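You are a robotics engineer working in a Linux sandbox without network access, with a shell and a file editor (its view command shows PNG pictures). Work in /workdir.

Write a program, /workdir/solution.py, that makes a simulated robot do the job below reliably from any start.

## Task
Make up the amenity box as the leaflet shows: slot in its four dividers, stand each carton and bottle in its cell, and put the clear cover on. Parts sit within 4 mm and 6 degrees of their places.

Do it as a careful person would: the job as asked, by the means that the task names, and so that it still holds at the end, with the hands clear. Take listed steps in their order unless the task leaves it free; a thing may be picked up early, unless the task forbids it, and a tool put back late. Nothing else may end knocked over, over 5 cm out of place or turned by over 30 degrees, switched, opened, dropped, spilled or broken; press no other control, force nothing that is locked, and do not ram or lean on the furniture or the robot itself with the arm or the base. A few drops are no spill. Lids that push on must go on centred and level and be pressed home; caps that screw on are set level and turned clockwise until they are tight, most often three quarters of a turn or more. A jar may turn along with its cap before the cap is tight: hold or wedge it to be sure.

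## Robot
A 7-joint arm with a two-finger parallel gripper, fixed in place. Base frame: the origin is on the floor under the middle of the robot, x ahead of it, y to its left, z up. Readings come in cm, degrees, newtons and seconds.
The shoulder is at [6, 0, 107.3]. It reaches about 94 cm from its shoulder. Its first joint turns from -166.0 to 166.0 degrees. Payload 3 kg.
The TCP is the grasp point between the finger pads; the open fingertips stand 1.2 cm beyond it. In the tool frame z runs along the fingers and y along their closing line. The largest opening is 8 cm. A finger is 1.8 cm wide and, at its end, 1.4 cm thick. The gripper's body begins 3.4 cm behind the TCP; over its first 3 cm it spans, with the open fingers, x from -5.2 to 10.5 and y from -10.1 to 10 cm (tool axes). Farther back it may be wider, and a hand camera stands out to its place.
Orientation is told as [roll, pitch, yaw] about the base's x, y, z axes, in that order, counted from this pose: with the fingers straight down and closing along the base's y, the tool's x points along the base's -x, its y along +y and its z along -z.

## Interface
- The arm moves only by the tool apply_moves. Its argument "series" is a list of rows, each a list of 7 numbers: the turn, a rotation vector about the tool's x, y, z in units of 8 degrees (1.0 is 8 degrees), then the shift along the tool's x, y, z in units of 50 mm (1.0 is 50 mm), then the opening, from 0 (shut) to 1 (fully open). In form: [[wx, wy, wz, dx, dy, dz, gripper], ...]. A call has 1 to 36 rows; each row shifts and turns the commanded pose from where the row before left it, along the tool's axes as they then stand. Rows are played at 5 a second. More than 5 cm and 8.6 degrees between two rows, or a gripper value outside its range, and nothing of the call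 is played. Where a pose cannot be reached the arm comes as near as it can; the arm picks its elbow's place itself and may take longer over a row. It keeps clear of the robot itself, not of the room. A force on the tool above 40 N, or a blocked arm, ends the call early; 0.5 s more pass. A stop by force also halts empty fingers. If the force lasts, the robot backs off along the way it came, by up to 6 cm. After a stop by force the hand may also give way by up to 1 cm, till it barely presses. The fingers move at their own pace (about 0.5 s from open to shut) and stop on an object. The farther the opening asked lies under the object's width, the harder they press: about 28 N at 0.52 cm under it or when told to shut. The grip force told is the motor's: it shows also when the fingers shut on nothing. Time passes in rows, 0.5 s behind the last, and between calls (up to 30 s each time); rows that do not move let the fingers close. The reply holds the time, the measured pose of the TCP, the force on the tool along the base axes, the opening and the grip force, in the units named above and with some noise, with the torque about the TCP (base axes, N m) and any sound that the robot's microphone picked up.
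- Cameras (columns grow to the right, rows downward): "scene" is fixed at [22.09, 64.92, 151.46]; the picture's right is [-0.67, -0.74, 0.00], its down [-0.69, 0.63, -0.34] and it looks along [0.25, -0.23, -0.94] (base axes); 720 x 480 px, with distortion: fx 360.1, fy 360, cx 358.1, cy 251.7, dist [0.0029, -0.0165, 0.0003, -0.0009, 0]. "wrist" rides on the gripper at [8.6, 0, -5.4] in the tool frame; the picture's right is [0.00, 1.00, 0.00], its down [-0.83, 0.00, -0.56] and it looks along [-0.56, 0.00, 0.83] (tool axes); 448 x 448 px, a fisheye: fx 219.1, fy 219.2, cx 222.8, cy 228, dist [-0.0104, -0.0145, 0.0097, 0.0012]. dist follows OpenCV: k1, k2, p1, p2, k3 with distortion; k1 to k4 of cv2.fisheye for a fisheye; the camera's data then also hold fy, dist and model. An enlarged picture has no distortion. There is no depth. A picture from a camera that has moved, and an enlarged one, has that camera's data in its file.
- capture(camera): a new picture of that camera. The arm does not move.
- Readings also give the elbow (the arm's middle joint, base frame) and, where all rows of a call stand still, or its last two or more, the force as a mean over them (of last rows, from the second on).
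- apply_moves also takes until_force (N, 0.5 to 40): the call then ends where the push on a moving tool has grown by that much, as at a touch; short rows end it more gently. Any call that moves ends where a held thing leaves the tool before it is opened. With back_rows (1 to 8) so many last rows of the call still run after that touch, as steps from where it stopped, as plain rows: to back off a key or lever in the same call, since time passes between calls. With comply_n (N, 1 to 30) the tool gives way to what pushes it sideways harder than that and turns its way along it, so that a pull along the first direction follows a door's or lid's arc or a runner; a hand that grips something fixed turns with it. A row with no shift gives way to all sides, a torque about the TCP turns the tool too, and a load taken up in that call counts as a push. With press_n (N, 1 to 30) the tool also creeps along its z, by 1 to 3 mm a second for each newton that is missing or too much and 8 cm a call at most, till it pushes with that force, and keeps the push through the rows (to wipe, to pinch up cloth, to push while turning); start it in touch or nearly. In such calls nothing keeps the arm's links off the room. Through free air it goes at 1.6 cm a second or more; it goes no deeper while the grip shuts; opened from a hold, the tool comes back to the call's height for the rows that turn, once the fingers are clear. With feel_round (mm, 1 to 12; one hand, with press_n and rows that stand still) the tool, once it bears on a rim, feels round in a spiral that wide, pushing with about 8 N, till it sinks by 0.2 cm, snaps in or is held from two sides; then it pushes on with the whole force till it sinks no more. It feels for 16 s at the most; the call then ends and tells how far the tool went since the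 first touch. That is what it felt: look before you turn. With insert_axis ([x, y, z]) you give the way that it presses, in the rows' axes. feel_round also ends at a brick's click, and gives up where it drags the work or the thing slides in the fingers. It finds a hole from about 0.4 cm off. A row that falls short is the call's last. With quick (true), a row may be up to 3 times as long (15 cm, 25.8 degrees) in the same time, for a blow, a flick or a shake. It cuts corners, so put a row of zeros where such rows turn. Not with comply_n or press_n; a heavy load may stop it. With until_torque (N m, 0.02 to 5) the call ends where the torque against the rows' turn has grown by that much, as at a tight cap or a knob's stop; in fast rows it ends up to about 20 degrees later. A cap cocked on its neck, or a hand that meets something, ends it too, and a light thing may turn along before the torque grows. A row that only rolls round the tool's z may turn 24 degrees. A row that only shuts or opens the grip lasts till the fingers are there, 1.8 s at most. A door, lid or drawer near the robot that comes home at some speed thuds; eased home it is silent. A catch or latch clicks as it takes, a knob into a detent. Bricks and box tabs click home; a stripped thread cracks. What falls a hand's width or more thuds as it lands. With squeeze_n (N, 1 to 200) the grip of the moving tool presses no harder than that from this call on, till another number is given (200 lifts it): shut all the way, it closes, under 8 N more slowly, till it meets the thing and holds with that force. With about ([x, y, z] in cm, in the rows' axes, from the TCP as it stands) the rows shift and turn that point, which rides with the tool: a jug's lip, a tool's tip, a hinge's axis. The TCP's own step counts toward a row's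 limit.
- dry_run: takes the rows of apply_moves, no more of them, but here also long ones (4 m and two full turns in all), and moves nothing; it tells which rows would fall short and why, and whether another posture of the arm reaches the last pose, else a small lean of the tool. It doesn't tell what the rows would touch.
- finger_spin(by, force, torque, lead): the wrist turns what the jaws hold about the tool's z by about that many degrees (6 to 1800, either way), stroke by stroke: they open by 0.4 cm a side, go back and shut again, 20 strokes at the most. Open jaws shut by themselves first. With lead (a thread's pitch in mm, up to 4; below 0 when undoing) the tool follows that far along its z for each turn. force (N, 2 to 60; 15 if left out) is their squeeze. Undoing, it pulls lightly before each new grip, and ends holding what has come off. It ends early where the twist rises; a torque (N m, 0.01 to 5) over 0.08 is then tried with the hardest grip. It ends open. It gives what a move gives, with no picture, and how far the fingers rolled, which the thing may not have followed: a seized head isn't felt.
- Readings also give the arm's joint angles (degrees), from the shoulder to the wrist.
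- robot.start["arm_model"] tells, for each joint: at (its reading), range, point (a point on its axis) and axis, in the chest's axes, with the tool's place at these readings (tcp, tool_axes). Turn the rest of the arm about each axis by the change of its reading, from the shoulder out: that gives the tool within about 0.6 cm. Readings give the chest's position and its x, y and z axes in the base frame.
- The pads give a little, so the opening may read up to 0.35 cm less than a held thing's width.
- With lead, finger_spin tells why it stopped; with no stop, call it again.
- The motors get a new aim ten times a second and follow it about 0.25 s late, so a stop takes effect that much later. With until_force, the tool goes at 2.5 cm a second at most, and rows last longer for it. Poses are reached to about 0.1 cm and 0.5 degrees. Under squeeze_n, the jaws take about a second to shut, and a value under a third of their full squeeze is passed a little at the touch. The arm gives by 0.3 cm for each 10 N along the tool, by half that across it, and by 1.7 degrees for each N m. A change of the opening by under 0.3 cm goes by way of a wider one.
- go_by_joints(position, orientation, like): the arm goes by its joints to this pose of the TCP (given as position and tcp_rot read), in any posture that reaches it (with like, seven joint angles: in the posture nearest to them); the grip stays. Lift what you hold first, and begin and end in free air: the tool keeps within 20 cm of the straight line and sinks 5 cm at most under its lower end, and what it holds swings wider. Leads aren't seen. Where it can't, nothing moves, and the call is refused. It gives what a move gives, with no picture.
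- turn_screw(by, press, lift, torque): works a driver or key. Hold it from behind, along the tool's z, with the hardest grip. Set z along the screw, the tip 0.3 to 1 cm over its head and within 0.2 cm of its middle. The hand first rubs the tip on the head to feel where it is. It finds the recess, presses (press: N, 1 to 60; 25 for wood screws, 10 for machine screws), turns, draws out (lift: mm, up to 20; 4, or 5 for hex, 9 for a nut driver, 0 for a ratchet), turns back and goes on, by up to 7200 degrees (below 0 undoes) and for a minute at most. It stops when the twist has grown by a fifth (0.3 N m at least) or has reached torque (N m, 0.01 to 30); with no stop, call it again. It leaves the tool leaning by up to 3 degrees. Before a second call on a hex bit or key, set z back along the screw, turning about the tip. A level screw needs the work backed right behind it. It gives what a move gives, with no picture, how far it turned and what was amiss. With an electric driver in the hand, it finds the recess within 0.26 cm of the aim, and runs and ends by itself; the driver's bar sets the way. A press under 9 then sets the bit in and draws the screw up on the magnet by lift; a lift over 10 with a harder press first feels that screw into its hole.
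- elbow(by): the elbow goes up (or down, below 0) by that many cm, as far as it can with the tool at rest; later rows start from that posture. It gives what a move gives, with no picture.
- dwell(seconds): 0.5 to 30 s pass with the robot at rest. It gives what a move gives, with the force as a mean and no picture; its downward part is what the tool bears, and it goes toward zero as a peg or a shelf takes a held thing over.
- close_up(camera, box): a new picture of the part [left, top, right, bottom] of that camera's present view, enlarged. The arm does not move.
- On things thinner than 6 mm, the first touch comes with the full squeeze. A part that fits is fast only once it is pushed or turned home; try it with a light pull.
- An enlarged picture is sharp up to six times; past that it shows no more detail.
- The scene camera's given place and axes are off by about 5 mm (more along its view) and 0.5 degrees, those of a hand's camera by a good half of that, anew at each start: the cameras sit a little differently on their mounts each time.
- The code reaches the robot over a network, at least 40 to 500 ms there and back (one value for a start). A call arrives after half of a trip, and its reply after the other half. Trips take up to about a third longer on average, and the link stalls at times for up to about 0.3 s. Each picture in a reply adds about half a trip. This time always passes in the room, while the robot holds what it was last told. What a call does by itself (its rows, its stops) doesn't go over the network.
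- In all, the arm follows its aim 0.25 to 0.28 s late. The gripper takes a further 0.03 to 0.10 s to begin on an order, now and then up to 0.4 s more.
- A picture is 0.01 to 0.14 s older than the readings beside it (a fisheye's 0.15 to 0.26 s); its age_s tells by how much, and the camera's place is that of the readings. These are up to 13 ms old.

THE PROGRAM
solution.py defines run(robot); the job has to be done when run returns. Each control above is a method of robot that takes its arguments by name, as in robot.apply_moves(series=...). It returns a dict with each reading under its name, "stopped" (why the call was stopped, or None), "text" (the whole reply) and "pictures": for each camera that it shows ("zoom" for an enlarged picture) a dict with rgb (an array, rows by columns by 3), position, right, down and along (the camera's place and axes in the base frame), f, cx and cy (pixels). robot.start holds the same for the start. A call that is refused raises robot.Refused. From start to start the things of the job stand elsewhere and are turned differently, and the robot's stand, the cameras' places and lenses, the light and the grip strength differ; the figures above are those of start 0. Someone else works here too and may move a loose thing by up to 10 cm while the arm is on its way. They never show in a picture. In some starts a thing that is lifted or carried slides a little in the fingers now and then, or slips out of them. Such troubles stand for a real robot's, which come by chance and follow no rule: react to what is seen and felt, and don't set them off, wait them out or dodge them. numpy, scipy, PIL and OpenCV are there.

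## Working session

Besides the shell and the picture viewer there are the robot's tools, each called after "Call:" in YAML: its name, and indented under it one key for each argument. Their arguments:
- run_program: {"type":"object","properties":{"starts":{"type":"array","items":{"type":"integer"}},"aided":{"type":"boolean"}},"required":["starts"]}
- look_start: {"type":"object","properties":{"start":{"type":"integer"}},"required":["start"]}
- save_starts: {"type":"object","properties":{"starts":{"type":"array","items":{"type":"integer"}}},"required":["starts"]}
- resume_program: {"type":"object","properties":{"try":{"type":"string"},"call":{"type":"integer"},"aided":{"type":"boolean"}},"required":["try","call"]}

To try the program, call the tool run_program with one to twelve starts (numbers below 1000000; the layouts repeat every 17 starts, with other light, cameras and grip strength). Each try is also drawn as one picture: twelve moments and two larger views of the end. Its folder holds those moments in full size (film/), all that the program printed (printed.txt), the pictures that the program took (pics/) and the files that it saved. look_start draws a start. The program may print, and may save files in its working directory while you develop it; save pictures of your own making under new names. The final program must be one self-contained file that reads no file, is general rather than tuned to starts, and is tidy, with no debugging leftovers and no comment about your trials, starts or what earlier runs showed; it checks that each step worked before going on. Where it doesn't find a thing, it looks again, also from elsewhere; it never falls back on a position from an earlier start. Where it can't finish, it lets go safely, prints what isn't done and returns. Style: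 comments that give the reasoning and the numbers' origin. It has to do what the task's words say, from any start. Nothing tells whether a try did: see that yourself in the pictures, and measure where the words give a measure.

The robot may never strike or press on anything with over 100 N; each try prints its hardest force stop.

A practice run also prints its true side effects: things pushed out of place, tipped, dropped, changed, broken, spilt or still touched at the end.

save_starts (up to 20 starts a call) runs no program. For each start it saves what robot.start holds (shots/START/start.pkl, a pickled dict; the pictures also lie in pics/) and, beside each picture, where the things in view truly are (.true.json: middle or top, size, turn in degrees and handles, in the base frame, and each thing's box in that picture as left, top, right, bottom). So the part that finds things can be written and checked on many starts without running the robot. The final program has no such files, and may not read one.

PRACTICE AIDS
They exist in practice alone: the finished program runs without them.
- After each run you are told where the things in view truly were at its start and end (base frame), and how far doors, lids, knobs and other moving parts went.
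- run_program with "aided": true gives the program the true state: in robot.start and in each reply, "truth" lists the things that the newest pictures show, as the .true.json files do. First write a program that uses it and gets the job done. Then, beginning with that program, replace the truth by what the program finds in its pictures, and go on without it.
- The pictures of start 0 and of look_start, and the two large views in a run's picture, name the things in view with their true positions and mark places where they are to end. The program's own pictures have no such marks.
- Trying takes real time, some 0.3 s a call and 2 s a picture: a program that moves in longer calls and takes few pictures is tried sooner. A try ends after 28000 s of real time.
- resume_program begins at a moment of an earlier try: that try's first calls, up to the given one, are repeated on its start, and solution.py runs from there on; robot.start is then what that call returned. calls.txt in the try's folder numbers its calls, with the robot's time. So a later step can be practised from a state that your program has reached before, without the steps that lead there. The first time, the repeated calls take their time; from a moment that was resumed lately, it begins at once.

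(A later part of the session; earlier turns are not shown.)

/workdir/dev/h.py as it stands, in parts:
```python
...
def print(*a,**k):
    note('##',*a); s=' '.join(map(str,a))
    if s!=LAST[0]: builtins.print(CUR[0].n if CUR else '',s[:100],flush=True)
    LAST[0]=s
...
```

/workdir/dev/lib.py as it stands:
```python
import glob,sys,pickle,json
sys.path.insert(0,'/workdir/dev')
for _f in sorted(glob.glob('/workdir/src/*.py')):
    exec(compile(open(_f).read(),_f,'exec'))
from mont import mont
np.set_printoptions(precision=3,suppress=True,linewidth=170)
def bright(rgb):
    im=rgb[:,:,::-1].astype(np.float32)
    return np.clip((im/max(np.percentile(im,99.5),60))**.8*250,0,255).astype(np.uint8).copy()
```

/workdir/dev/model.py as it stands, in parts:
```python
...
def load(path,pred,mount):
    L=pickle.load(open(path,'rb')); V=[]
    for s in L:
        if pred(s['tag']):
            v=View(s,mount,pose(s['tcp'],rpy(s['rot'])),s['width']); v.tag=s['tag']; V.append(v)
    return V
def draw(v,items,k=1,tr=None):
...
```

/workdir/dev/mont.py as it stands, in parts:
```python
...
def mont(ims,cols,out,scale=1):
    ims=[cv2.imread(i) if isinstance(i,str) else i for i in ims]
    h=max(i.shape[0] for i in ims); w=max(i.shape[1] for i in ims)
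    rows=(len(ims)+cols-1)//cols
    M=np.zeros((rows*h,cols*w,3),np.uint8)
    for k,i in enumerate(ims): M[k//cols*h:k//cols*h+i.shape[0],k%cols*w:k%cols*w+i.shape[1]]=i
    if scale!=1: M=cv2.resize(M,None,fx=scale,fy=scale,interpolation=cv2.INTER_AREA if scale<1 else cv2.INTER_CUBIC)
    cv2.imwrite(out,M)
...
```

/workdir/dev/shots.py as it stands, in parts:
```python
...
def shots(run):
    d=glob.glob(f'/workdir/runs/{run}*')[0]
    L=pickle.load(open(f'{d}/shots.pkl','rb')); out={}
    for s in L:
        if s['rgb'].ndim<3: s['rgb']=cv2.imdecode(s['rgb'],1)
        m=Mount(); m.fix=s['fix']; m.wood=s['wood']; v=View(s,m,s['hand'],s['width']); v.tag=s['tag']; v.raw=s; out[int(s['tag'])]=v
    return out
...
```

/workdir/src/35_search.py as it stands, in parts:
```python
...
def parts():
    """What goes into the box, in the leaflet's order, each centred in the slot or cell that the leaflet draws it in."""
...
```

View /workdir/start0/pics/000_scene.png

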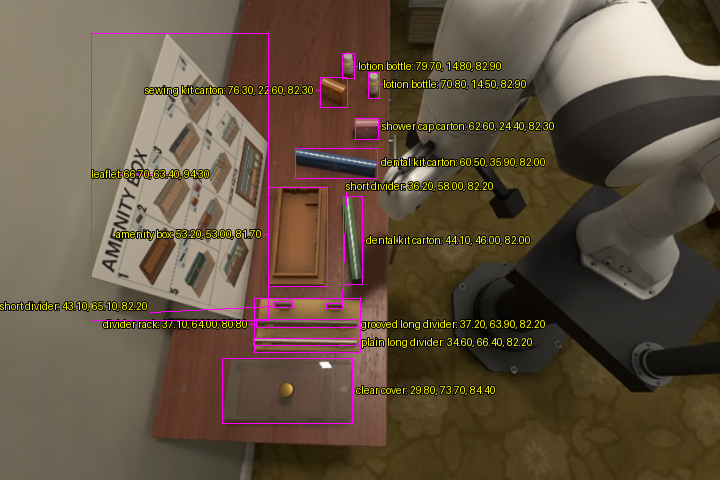

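```bash
cd /workdir; ls runs | tail -30; cat runs/027_start60/log.txt | tail -40; cat dev/model.py | head -30; nproc; free -g
```

```text
012_start42
013_start44
014_start44
015_start44
016_start44
017_start44
018_start44
019_start44
020_start44
021_start44
022_start51
022_start61
023_start52
023_start61
024_start52
024_start53
024_start54
024_start55
024_start56
024_start57
025_start0
026_start0
027_start58
027_start59
027_start60
027_start62
027_start63
027_start64
027_start65
027_start66
    84 ## grooved long divider: there is no way to take hold of the grooved long divider
    84 ## grooved long divider: there is no way to take hold of the grooved long divider
    84 ## grooved long divider: there is no way to take hold of the grooved long divider
    84 ## grooved long divider: there is no way to take hold of the grooved long divider
    84 ## grooved long divider: there is no way to take hold of the grooved long divider
    84 ## grooved long divider: there is no way to take hold of the grooved long divider
    84 ## grooved long divider: there is no way to take hold of the grooved long divider
    84 ## grooved long divider: there is no way to take hold of the grooved long divider
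    84 ## grooved long divider: there is no way to take hold of the grooved long divider
    84 ## grooved long divider: there is no way to take hold of the grooved long divider
    84 ## grooved long divider: there is no way to take hold of the grooved long divider
    84 ## grooved long divider: there is no way to take hold of the grooved long divider
    84 ## grooved long divider: there is no way to take hold of the grooved long divider
    84 ## grooved long divider: there is no way to take hold of the grooved long divider
    84 PACK left short divider [0.  0.  2.9] [0. 0. 0.] 2.2
    86 sight rack 0.80 0.92 [-0.   0.8  0.   0.   0.  -0. ]
    87 sight left sh 0.82 0.71 [ 0.5 -0.6 -0.   0.2 -0.   0.5]
    91 closed 0.34 of 0.40
    95 load 0.92 0.92 [0.1 0.9 0.2 0.2 0.  0.4]
    96 box 0.74 [ 0.1  0.6 -0.1]
    99 load 0.92 0.93 [ 0.   0.  -0.1 -0.   0.3 -0. ]
    100 box 0.74 [-0.2 -0.1 -0. ]
    103 load 0.94 0.95 [-0.1 -0.  -0.1 -0.1  0.1 -0.1]
    103 slide 0.00 high 0.11 0.12 [2.6 1.6 1.1]
    104 end [ 0.  -0.2 -0. ] [-0.4 -0.5  0. ]
    108 box 0.76 [ 0.3 -1.4  0.3]
    111 look_in 0.77 0.46 [-0.4  0.3 -0.1  0.2 -0.   0.5] [0.6 0.2 0.2]
    113 sight rack 0.67 0.94 [-0.1  0.2  0.   0.   0.  -0.1]
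    114 sight right s 0.87 0.80 [ 0.7 -0.1  0.  -0.2 -0.   0.3]
    118 closed 0.34 of 0.40
    131 sight left bo 0.78 0.43 [ 0.2  1.1 -0.   0.  -0.  -0. ]
    135 closed 2.04 of 2.10
    148 sight green d 0.83 0.92 [-0.1  0.   0.  -0.  -0.  -0.1]
    152 closed 1.82 of 1.80
    165 sight sewing  0.85 0.60 [ 1.3  1.1  0.   0.  -0.   0.1]
    169 closed 2.24 of 2.30
    182 sight blue de 0.84 0.94 [ 0.5  0.3  0.  -0.   0.   0. ]
    186 closed 1.78 of 1.80
    199 sight cover 0.63 0.77 [ 1.   0.9 -0.  -0.  -0.  -0.3]
    203 closed 2.32 of 2.34
from lib import *
from mini import rpy
def load(path,pred,mount):
    L=pickle.load(open(path,'rb')); V=[]
    for s in L:
        if pred(s['tag']):
            v=View(s,mount,pose(s['tcp'],rpy(s['rot'])),s['width']); v.tag=s['tag']; V.append(v)
    return V
def draw(v,items,k=1,tr=None):
    im=bright(v.rgb)
    if k!=1: im=cv2.resize(im,None,fx=k,fy=k,interpolation=cv2.INTER_CUBIC)
    for shape,T in items:
        p,t,h=shape.edges(apply(inverse(T),v.pose[:3,3]))
        ok=v.shows(apply(T,p),[o for o in items if o[1] is not T])
        a=(v.project(apply(T,p-.5*h[:,None]*t))+.5)*k-.5; b=(v.project(apply(T,p+.5*h[:,None]*t))+.5)*k-.5
        for x,y in zip(a[ok],b[ok]): cv2.line(im,tuple(np.rint(x*16).astype(int)),tuple(np.rint(y*16).astype(int)),(255,255,0),1,cv2.LINE_AA,4)
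    cv2.putText(im,getattr(v,'tag',''),(4,14),0,.5,(0,255,255),1)
    return im
def fit_dims(V,make,dims,T,mount,free,sched,fit_cam=True,pose_prior=(1,1,.3,1e-6,1e-6,.05),others=(),dp=.2):
    dims=dict(dims)
    for reach,blurs in sched:
        sh=make(dims); tr=[Track(v,sh,T,reach,others) for v in V]; tr=[t for t in tr if t.count]
        # point derivatives
        D=[]
        for k in free:
            d=dict(dims); d[k]+=1e-4; s2=make(d); assert len(s2.point)==len(sh.point),k
            dd=[]
            for t in tr:
                eye=apply(inverse(T),t.view.pose[:3,3]); p2,_,_=s2.edges(eye)
                j=np.argmin(np.linalg.norm(t.point[:,None]-p2[None],axis=2),1); g=(p2[j]-t.point)/1e-4
2
               total        used        free      shared  buff/cache   available
Mem:               3           0           3           0           0           3
Swap:              0           0           0
```

```bash
cd /workdir; head -40 runs/027_start60/log.txt | cut -c1-200; echo; cat runs/027_start59/log.txt | cut -c1-200 | head -60; python3 dev/shots.py 027_start60
```

```text
    29 [state survey at call 29]
    31 sight box 0.74 0.83 [-0.  -0.2  0.   0.  -0.   0.1]
    35 closed 0.49 of 0.50
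    39 sight box 0.77 0.82 [ 0.  -2.3  0.   0.  -0.   0.2]
    39 PACK plain long divider [-7.8  0.   3.3] [0. 0. 0.] 1.1
    41 sight rack 0.76 0.84 [ 1.1  0.9  0.  -0.   0.   0. ]
    42 sight plain l 0.85 0.95 [ 0.1 -0.   0.  -0.3  0.  -0. ]
    46 closed 0.34 of 0.40
    51 load 0.93 0.93 [-0.5  0.9 -0.1 -0.1 -0.1 -0.2]
    52 box 0.73 [ 0.1 -0.6  0. ]
    56 load 0.96 0.96 [-0.   0.   0.   0.1 -0.   0. ]
    57 box 0.72 [-0.4 -0.3  0.1]
    61 load 0.96 0.09 [-0.1  0.1 -0.   0.  -0.   0. ]
    61 slide 0.00 high 0.12 0.17 [-0.1 -0.4 -0.3]
    62 end [ 0.  -1.   0.1] [ 0.4 -0.9 -0.5]
    66 box 0.76 [ 0.4  1.  -0.1]
    69 look_in 0.83 0.93 [-0.4 -1.7  0.5 -2.5 -0.1 -0.1] [1.6 1.  0.7]
    69 PACK grooved long divider [-3.   0.   3.3] [0. 0. 0.] 2.2
    72 sight rack 0.70 0.93 [ 0.1 -2.1  0.   0.  -0.   0.1]
    73 sight grooved 0.81 0.68 [-0.5 -0.1 -0.   0.2 -0.   0.1]
    77 closed 0.67 of 0.40
    78 ## grooved long divider: the jaws did not shut on the grooved long divider
    84 spot grooved 0.50 (array([23.7, 78.5, 80. ]), array([0., 0., 1.]))
    84 ## grooved long divider: there is no way to take hold of the grooved long divider
    84 ## grooved long divider: there is no way to take hold of the grooved long divider
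    84 ## grooved long divider: there is no way to take hold of the grooved long divider
    84 ## grooved long divider: there is no way to take hold of the grooved long divider
    84 ## grooved long divider: there is no way to take hold of the grooved long divider
    84 ## grooved long divider: there is no way to take hold of the grooved long divider
    84 ## grooved long divider: there is no way to take hold of the grooved long divider
    84 ## grooved long divider: there is no way to take hold of the grooved long divider
    84 ## grooved long divider: there is no way to take hold of the grooved long divider
    84 ## grooved long divider: there is no way to take hold of the grooved long divider
    84 ## grooved long divider: there is no way to take hold of the grooved long divider
    84 ## grooved long divider: there is no way to take hold of the grooved long divider
    84 ## grooved long divider: there is no way to take hold of the grooved long divider
    84 ## grooved long divider: there is no way to take hold of the grooved long divider
    84 PACK left short divider [0.  0.  2.9] [0. 0. 0.] 2.2
    86 sight rack 0.80 0.92 [-0.   0.8  0.   0.   0.  -0. ]
    87 sight left sh 0.82 0.71 [ 0.5 -0.6 -0.   0.2 -0.   0.5]

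    29 spot cover 0.00 False
    29 [state survey at call 29]
    31 sight box 0.34 0.52 [-0.8  2.6  0.  -0.  -0.  -0.3]
    31 ## plain long divider: the box is no longer where it was
    37 spot box 0.52 (array([48.6, 49.8, 80. ]), array([-0., -0.,  1.]))
    37 PACK plain long divider [0.  0.  2.9] [0. 0. 0.] 2.2
    39 sight rack 0.78 0.86 [ 0.2  0.6  0.  -0.  -0.   0. ]
    40 sight plain l 0.85 0.94 [ 0.1  0.  -0.  -0.2 -0.  -0. ]
    44 closed 0.35 of 0.40
    49 load 0.95 0.96 [ 0.9  0.3 -0.   0.   0.5 -0.3]
    50 box 0.71 [-0.2 -0.   0.1]
    54 load 0.96 0.96 [-0.9  0.4  0.1  0.  -0.1  0.3]
    55 box 0.75 [-0.1 -0.1 -0.1]
    59 load 0.97 0.97 [-0.1  0.  -0.   0.   0.1  0.2]
    59 slide 0.00 high 0.10 0.12 [-1.   0.  -0.1]
    60 end [-0.4 -0.4  0. ] [-1.4  0.9  2.7]
    64 box 0.80 [0.  0.8 0.1]
    67 look_in 0.81 0.94 [-0.5 -1.1  0.6 -1.4 -0.1 -0. ] [1.2 0.3 0.8]
    67 PACK grooved long divider [0.  0.  2.9] [0. 0. 0.] 2.2
    70 sight rack 0.76 0.90 [-0.1  0.   0.  -0.  -0.  -0.1]
    71 sight grooved 0.83 0.68 [-0.4  0.2  0.   0.6  0.   0.1]
    75 closed 0.36 of 0.40
    80 load 0.92 0.92 [ 0.3  0.7  0.   0.   0.4 -0. ]
    81 box 0.78 [-0.2 -0.3 -0.1]
    85 load 0.91 0.91 [-0.   0.   0.   0.   0.3 -0. ]
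    86 box 0.72 [ 0.3  0.2 -0.1]
    90 load 0.91 0.92 [ 0.2 -0.  -0.  -0.   0.1 -0. ]
    90 slide 0.00 high -0.01 0.02 [ 0.9  0.5 -0.6]
    91 end [0.5 0.  0.5] [-0.2 -0.6 -0.2]
    95 box 0.78 [-0.2  0.3  0.2]
    98 look_in 0.83 0.68 [ 0.3  0.3  0.1  0.4  0.2 -0.1] [0.6 0.4 0.4]
    98 PACK left short divider [0.  0.  2.9] [0. 0. 0.] 2.2
    100 sight rack 0.78 0.92 [ 0.4  0.3  0.   0.   0.  -0. ]
    101 sight left sh 0.87 0.70 [ 0.2 -0.  -0.   0.  -0.   0.2]
    105 closed 0.34 of 0.40
    109 load 0.90 0.90 [-0.3  0.6 -0.1 -0.  -0.   0.1]
    110 box 0.78 [ 0.2  0.4 -0.1]
    113 load 0.91 0.91 [ 0.1  0.   0.  -0.  -0.1  0. ]
    114 box 0.74 [ 0.2  0.  -0. ]
    117 load 0.91 0.91 [ 0.1 -0.  -0.   0.   0.  -0. ]
    117 slide 0.00 high 0.02 0.03 [ 0.   0.2 -0.6]
    118 end [-0.2  0.6  0.5] [ 0.3 -0.1 -0.1]
    122 box 0.76 [-0.1 -0.4 -0.2]
    125 look_in 0.72 0.40 [-0.6  0.5  0.1  0.4 -0.1  0.3] [0.9 0.3 0.1]
    127 sight rack 0.68 0.94 [-0.2  0.   0.   0.   0.  -0. ]
    128 sight right s 0.87 0.71 [ 0.6  0.1 -0.   0.   0.   0.2]
    132 closed 0.34 of 0.40
    145 sight green d 0.84 0.85 [ 0.3  0.2  0.  -0.  -0.  -0. ]
    149 closed 1.79 of 1.80
    162 sight sewing  0.84 0.72 [ 0.1 -0.9  0.   0.  -0.  -0.9]
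    166 closed 5.98 of 6.10
    179 sight left bo 0.77 0.51 [ 0.4  0.8  0.   0.  -0.  -0. ]
    183 closed 2.04 of 2.10
    196 sight blue de 0.85 0.94 [ 0.2  0.2  0.  -0.   0.  -0. ]
    200 closed 1.81 of 1.80
[1, 3, 4, 6, 7, 9, 10, 12, 13, 15, 16, 18, 19, 21, 23, 25, 27, 29, 31, 39, 41, 42, 50, 51, 52, 55, 56, 57, 60, 61, 66, 67, 69, 72, 73, 80, 82, 84, 86, 87, 95, 96, 99, 100, 103, 108, 109, 111, 113, 114, 123, 125, 127, 129, 131, 140, 142, 144, 146, 148, 157, 159, 161, 163, 165, 174, 176, 178, 180, 182, 191, 193, 195, 197, 199, 208, 210, 212, 214]
```

```bash
cd /workdir; cat > dev/t30.py <<'E'
from shots import *
run=sys.argv[1]
S=shots(run); D=pickle.load(open(glob.glob(f'/workdir/runs/{run}*/drops.pkl')[0],'rb'))
P=parts()
ims=[]
for k,T,tags in D:
    print(P[k].name,T[:3,3].round(1),tags)
    if len(sys.argv)>2 and str(k) not in sys.argv[2:]: continue
    for t in tags: ims.append(cv2.resize(draw(S[int(t)],[]),(400,400)))
mont(ims,4,'/workdir/dev/a.png')
print(S[int(D[0][2][0])].raw['truth'][:3], S[int(D[0][2][0])].rgb.shape)
E
python3 dev/t30.py 027_start64; cat dev/mont.py
```

```text
grooved long divider [35.4 51.  88. ] ['82', '84', '86', '88']
green dental kit [57.5 38.  87.9] ['99', '101', '103', '105']
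sewing kit [48.3 44.3 87.9] ['116', '118', '120', '122']
left bottle [42.  30.6 87.8] ['133', '135', '137', '139']
shower cap [33.8 47.6 87.9] ['150', '152', '154', '156']
cover [19.1 72.3 87.9] ['167', '169', '171', '173']
[{'name': 'amenity box', 'centre': [41.2, 47.9, 81.7], 'size': [22.8, 11.2, 3.4], 'yaw': -43.0, 'tilt': 0, 'foot_top_z': [80.0, 83.4]}, {'name': 'plain long divider', 'centre': [42.4, 49.2, 82.8], 'size': [19.1, 0.4, 3.2], 'yaw': 137.0, 'tilt': 0, 'foot_top_z': [81.2, 84.4]}, {'name': 'grooved long divider', 'centre': [32.1, 53.6, 83.3], 'size': [19.1, 0.7, 3.2], 'yaw': -41.0, 'tilt': 89, 'foot_top_z': [80.3, 86.3]}] (448, 448, 3)
import sys,cv2,numpy as np
def mont(ims,cols,out,scale=1):
    ims=[cv2.imread(i) if isinstance(i,str) else i for i in ims]
    h=max(i.shape[0] for i in ims); w=max(i.shape[1] for i in ims)
    rows=(len(ims)+cols-1)//cols
    M=np.zeros((rows*h,cols*w,3),np.uint8)
    for k,i in enumerate(ims): M[k//cols*h:k//cols*h+i.shape[0],k%cols*w:k%cols*w+i.shape[1]]=i
    if scale!=1: M=cv2.resize(M,None,fx=scale,fy=scale,interpolation=cv2.INTER_AREA if scale<1 else cv2.INTER_CUBIC)
    cv2.imwrite(out,M)
if __name__=='__main__':
    mont(sys.argv[3:],int(sys.argv[1]),'/workdir/dev/a.png',float(sys.argv[2]))
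```

View /workdir/dev/a.png

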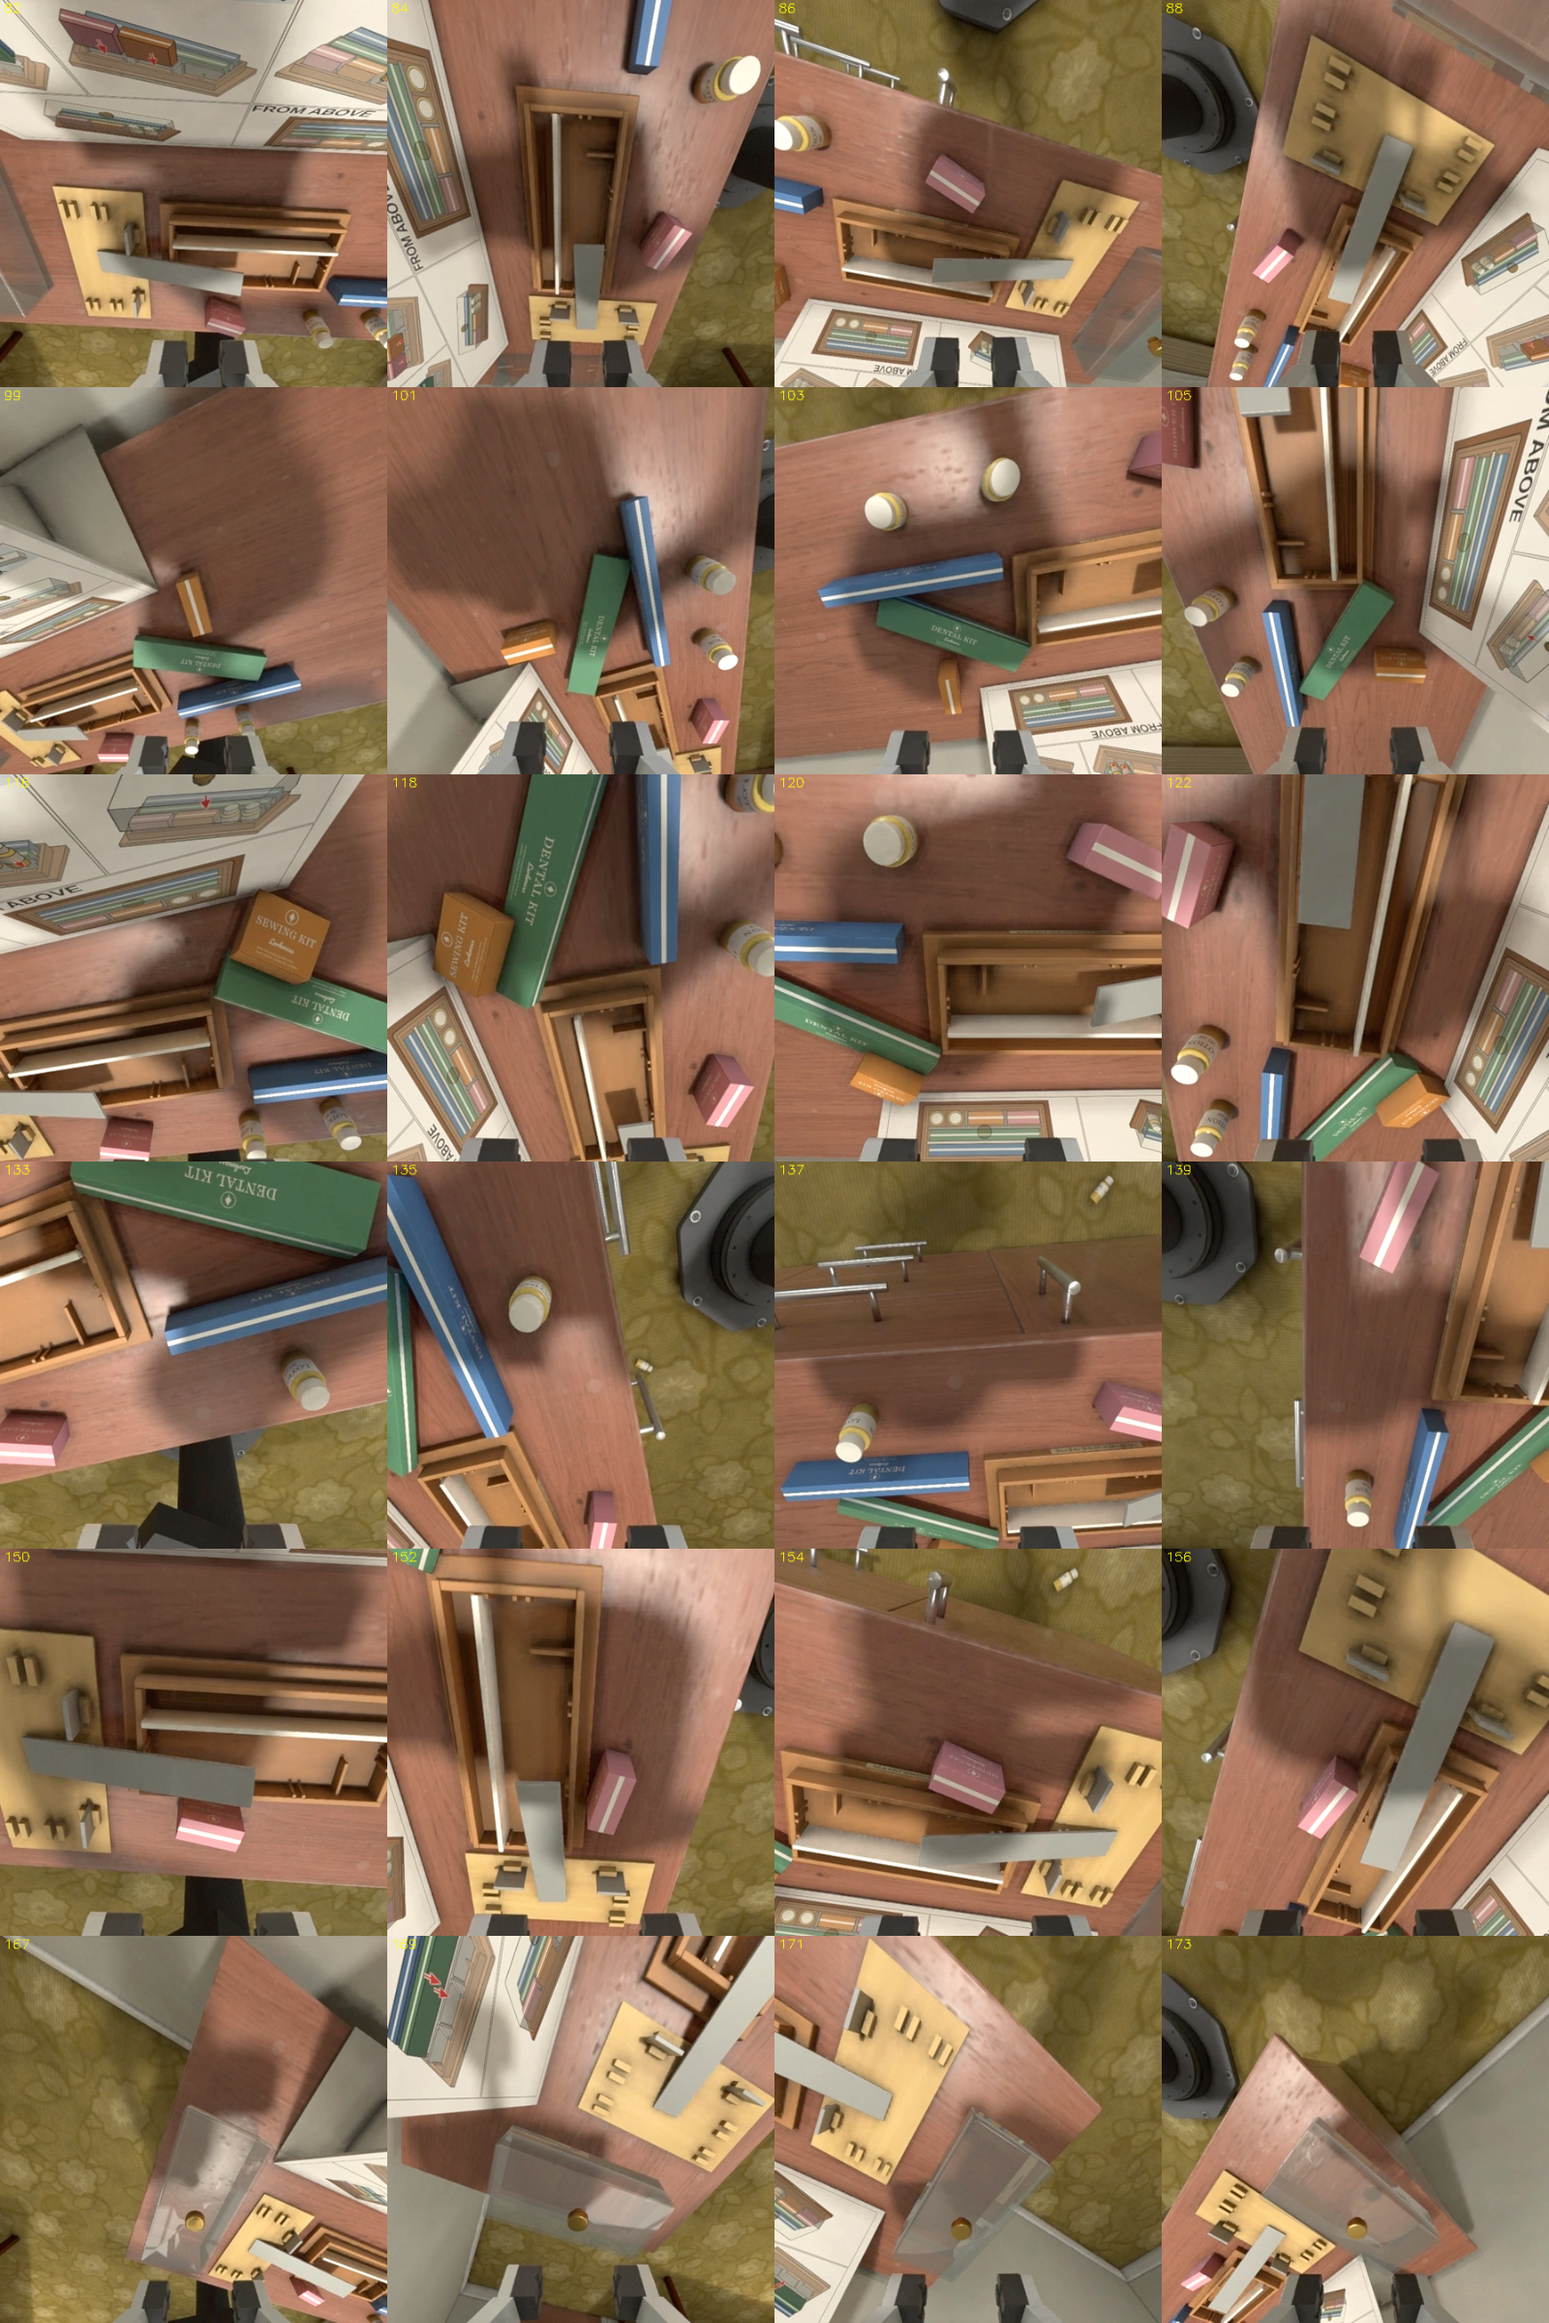

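```bash
cd /workdir; grep -H -A3 "SLIP" runs/*/log.txt runs/*/printed.txt 2>/dev/null | cut -c1-190 | head -60; echo; grep -h -i "slip\|slid\|left the tool" runs/*/printed.txt runs/*/calls.txt 2>/dev/null | cut -c1-160 | sort | uniq -c | sort -rn | head -20; ls runs/024_start55; cat runs/024_start55/log.txt | grep -n "load" | awk 'NF>12' | head -30
```

```text
runs/024_start55/log.txt:    235 SLIP sewing kit [80.1 41.3  8. ] 382.7
runs/024_start55/log.txt-    235 ## sewing kit: the sewing kit slipped out of the fingers
runs/024_start55/log.txt-    241 spot sewing  0.55 (array([73.3, 43.7, 81. ]), array([-0.,  1.,  0.]))
runs/024_start55/log.txt-    241 ## sewing kit: there is no way to take hold of the sewing kit
--
runs/024_start55/log.txt:    314 SLIP cover [35.4 85.7  8.1] 531.4
runs/024_start55/log.txt-    314 ## cover: the cover slipped out of the fingers
runs/024_start55/log.txt-    315 STOP stopped in row 2: the held thing left the tool; the commanded pose is now the measured one
runs/024_start55/log.txt-    315 ## cover: the move was stopped: stopped in row 2: the held thing left the tool; the commanded pose is now the measured one
--
runs/024_start57/log.txt:    260 SLIP sewing kit [55.6 50.8  8.3] 467.5
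runs/024_start57/log.txt-    260 ## sewing kit: the sewing kit slipped out of the fingers
runs/024_start57/log.txt-    266 spot sewing  0.44 (array([60.6, 45.4, 80. ]), array([0., 0., 1.]))
runs/024_start57/log.txt-    266 PACK sewing kit [0.  0.  4.3] [0. 0. 0.] 4.1

      1 <run_path>.Trouble: the move was stopped: stopped in row 8: the held thing left the tool; the commanded pose is now the measured one
      1 8 False 0.0 21.9 [-0.7  1.5  0.5] stopped in row 1: the held thing left the tool; the commanded pose is now the measured one
      1 315 cover: the move was stopped: stopped in row 2: the held thing left the tool; the commanded pose is n
      1 314 cover: the cover slipped out of the fingers
      1 260 sewing kit: the sewing kit slipped out of the fingers
      1 235 sewing kit: the sewing kit slipped out of the fingers
      1     return self.plan(part, [(0, T) for T in alike(part, self.box.pose @ part.place)], MAX_SLIDE)
      1     89 slide 0.00 high -0.00 0.03 [ 0.4 -0.2 -0.4]
      1     82 slide 0.00 high -0.05 -0.03 [ 0.3  0.1 -0.3]
      1     82 slide 0.00 high -0.03 0.05 [ 0.6 -0.7 -0.6]
      1     80 slide 0.00 high -0.07 0.01 [ 0.2 -0.3 -0.7]
      1     79 slide 0.00 high -0.06 -0.02 [0.6 0.  0.3]
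      1     77 slide 0.00 high -0.09 0.02 [1.7 1.7 1.3]
      1     76 slide 0.00 high 0.05 0.05 [-0.9  2.   1. ]
      1     75 slide 0.00 high -0.09 -0.08 [ 0.   1.2 -0.4]
      1     61 slide 0.00 high -0.08 0.00 [-0.8  0.4  0.7]
      1     52 slide 0.00 high -0.07 -0.06 [-0.3 -0.7 -0.1]
      1     51 slide 0.00 high 0.12 0.16 [ 0.  -0.9 -0.7]
      1     51 slide 0.00 high 0.04 0.06 [ 0.7  0.6 -0.1]
      1     51 slide 0.00 high 0.03 0.06 [-3.  -0.4  0.5]
calls.txt
film
film.png
log.txt
pics
printed.txt
shots.pkl
solution.py
state_survey.pkl
6:    41 load 0.96 0.97 [ 0.2 -0.7 -0.1  0.   0.2  0. ]
10:    51 load 0.96 0.97 [ 0.3  0.  -0.1  0.   0.1 -0. ]
111:    251 load 0.88 0.89 [ 0.3 -0.6  1.2  0.1 -1.1 -0. ]
113:    255 load 0.89 0.89 [ 0.  -0.1  0.1 -0.1 -0.1 -0. ]
115:    259 load 0.88 0.88 [ 0.1 -0.  -0.1 -0.  -0.1 -0. ]
```

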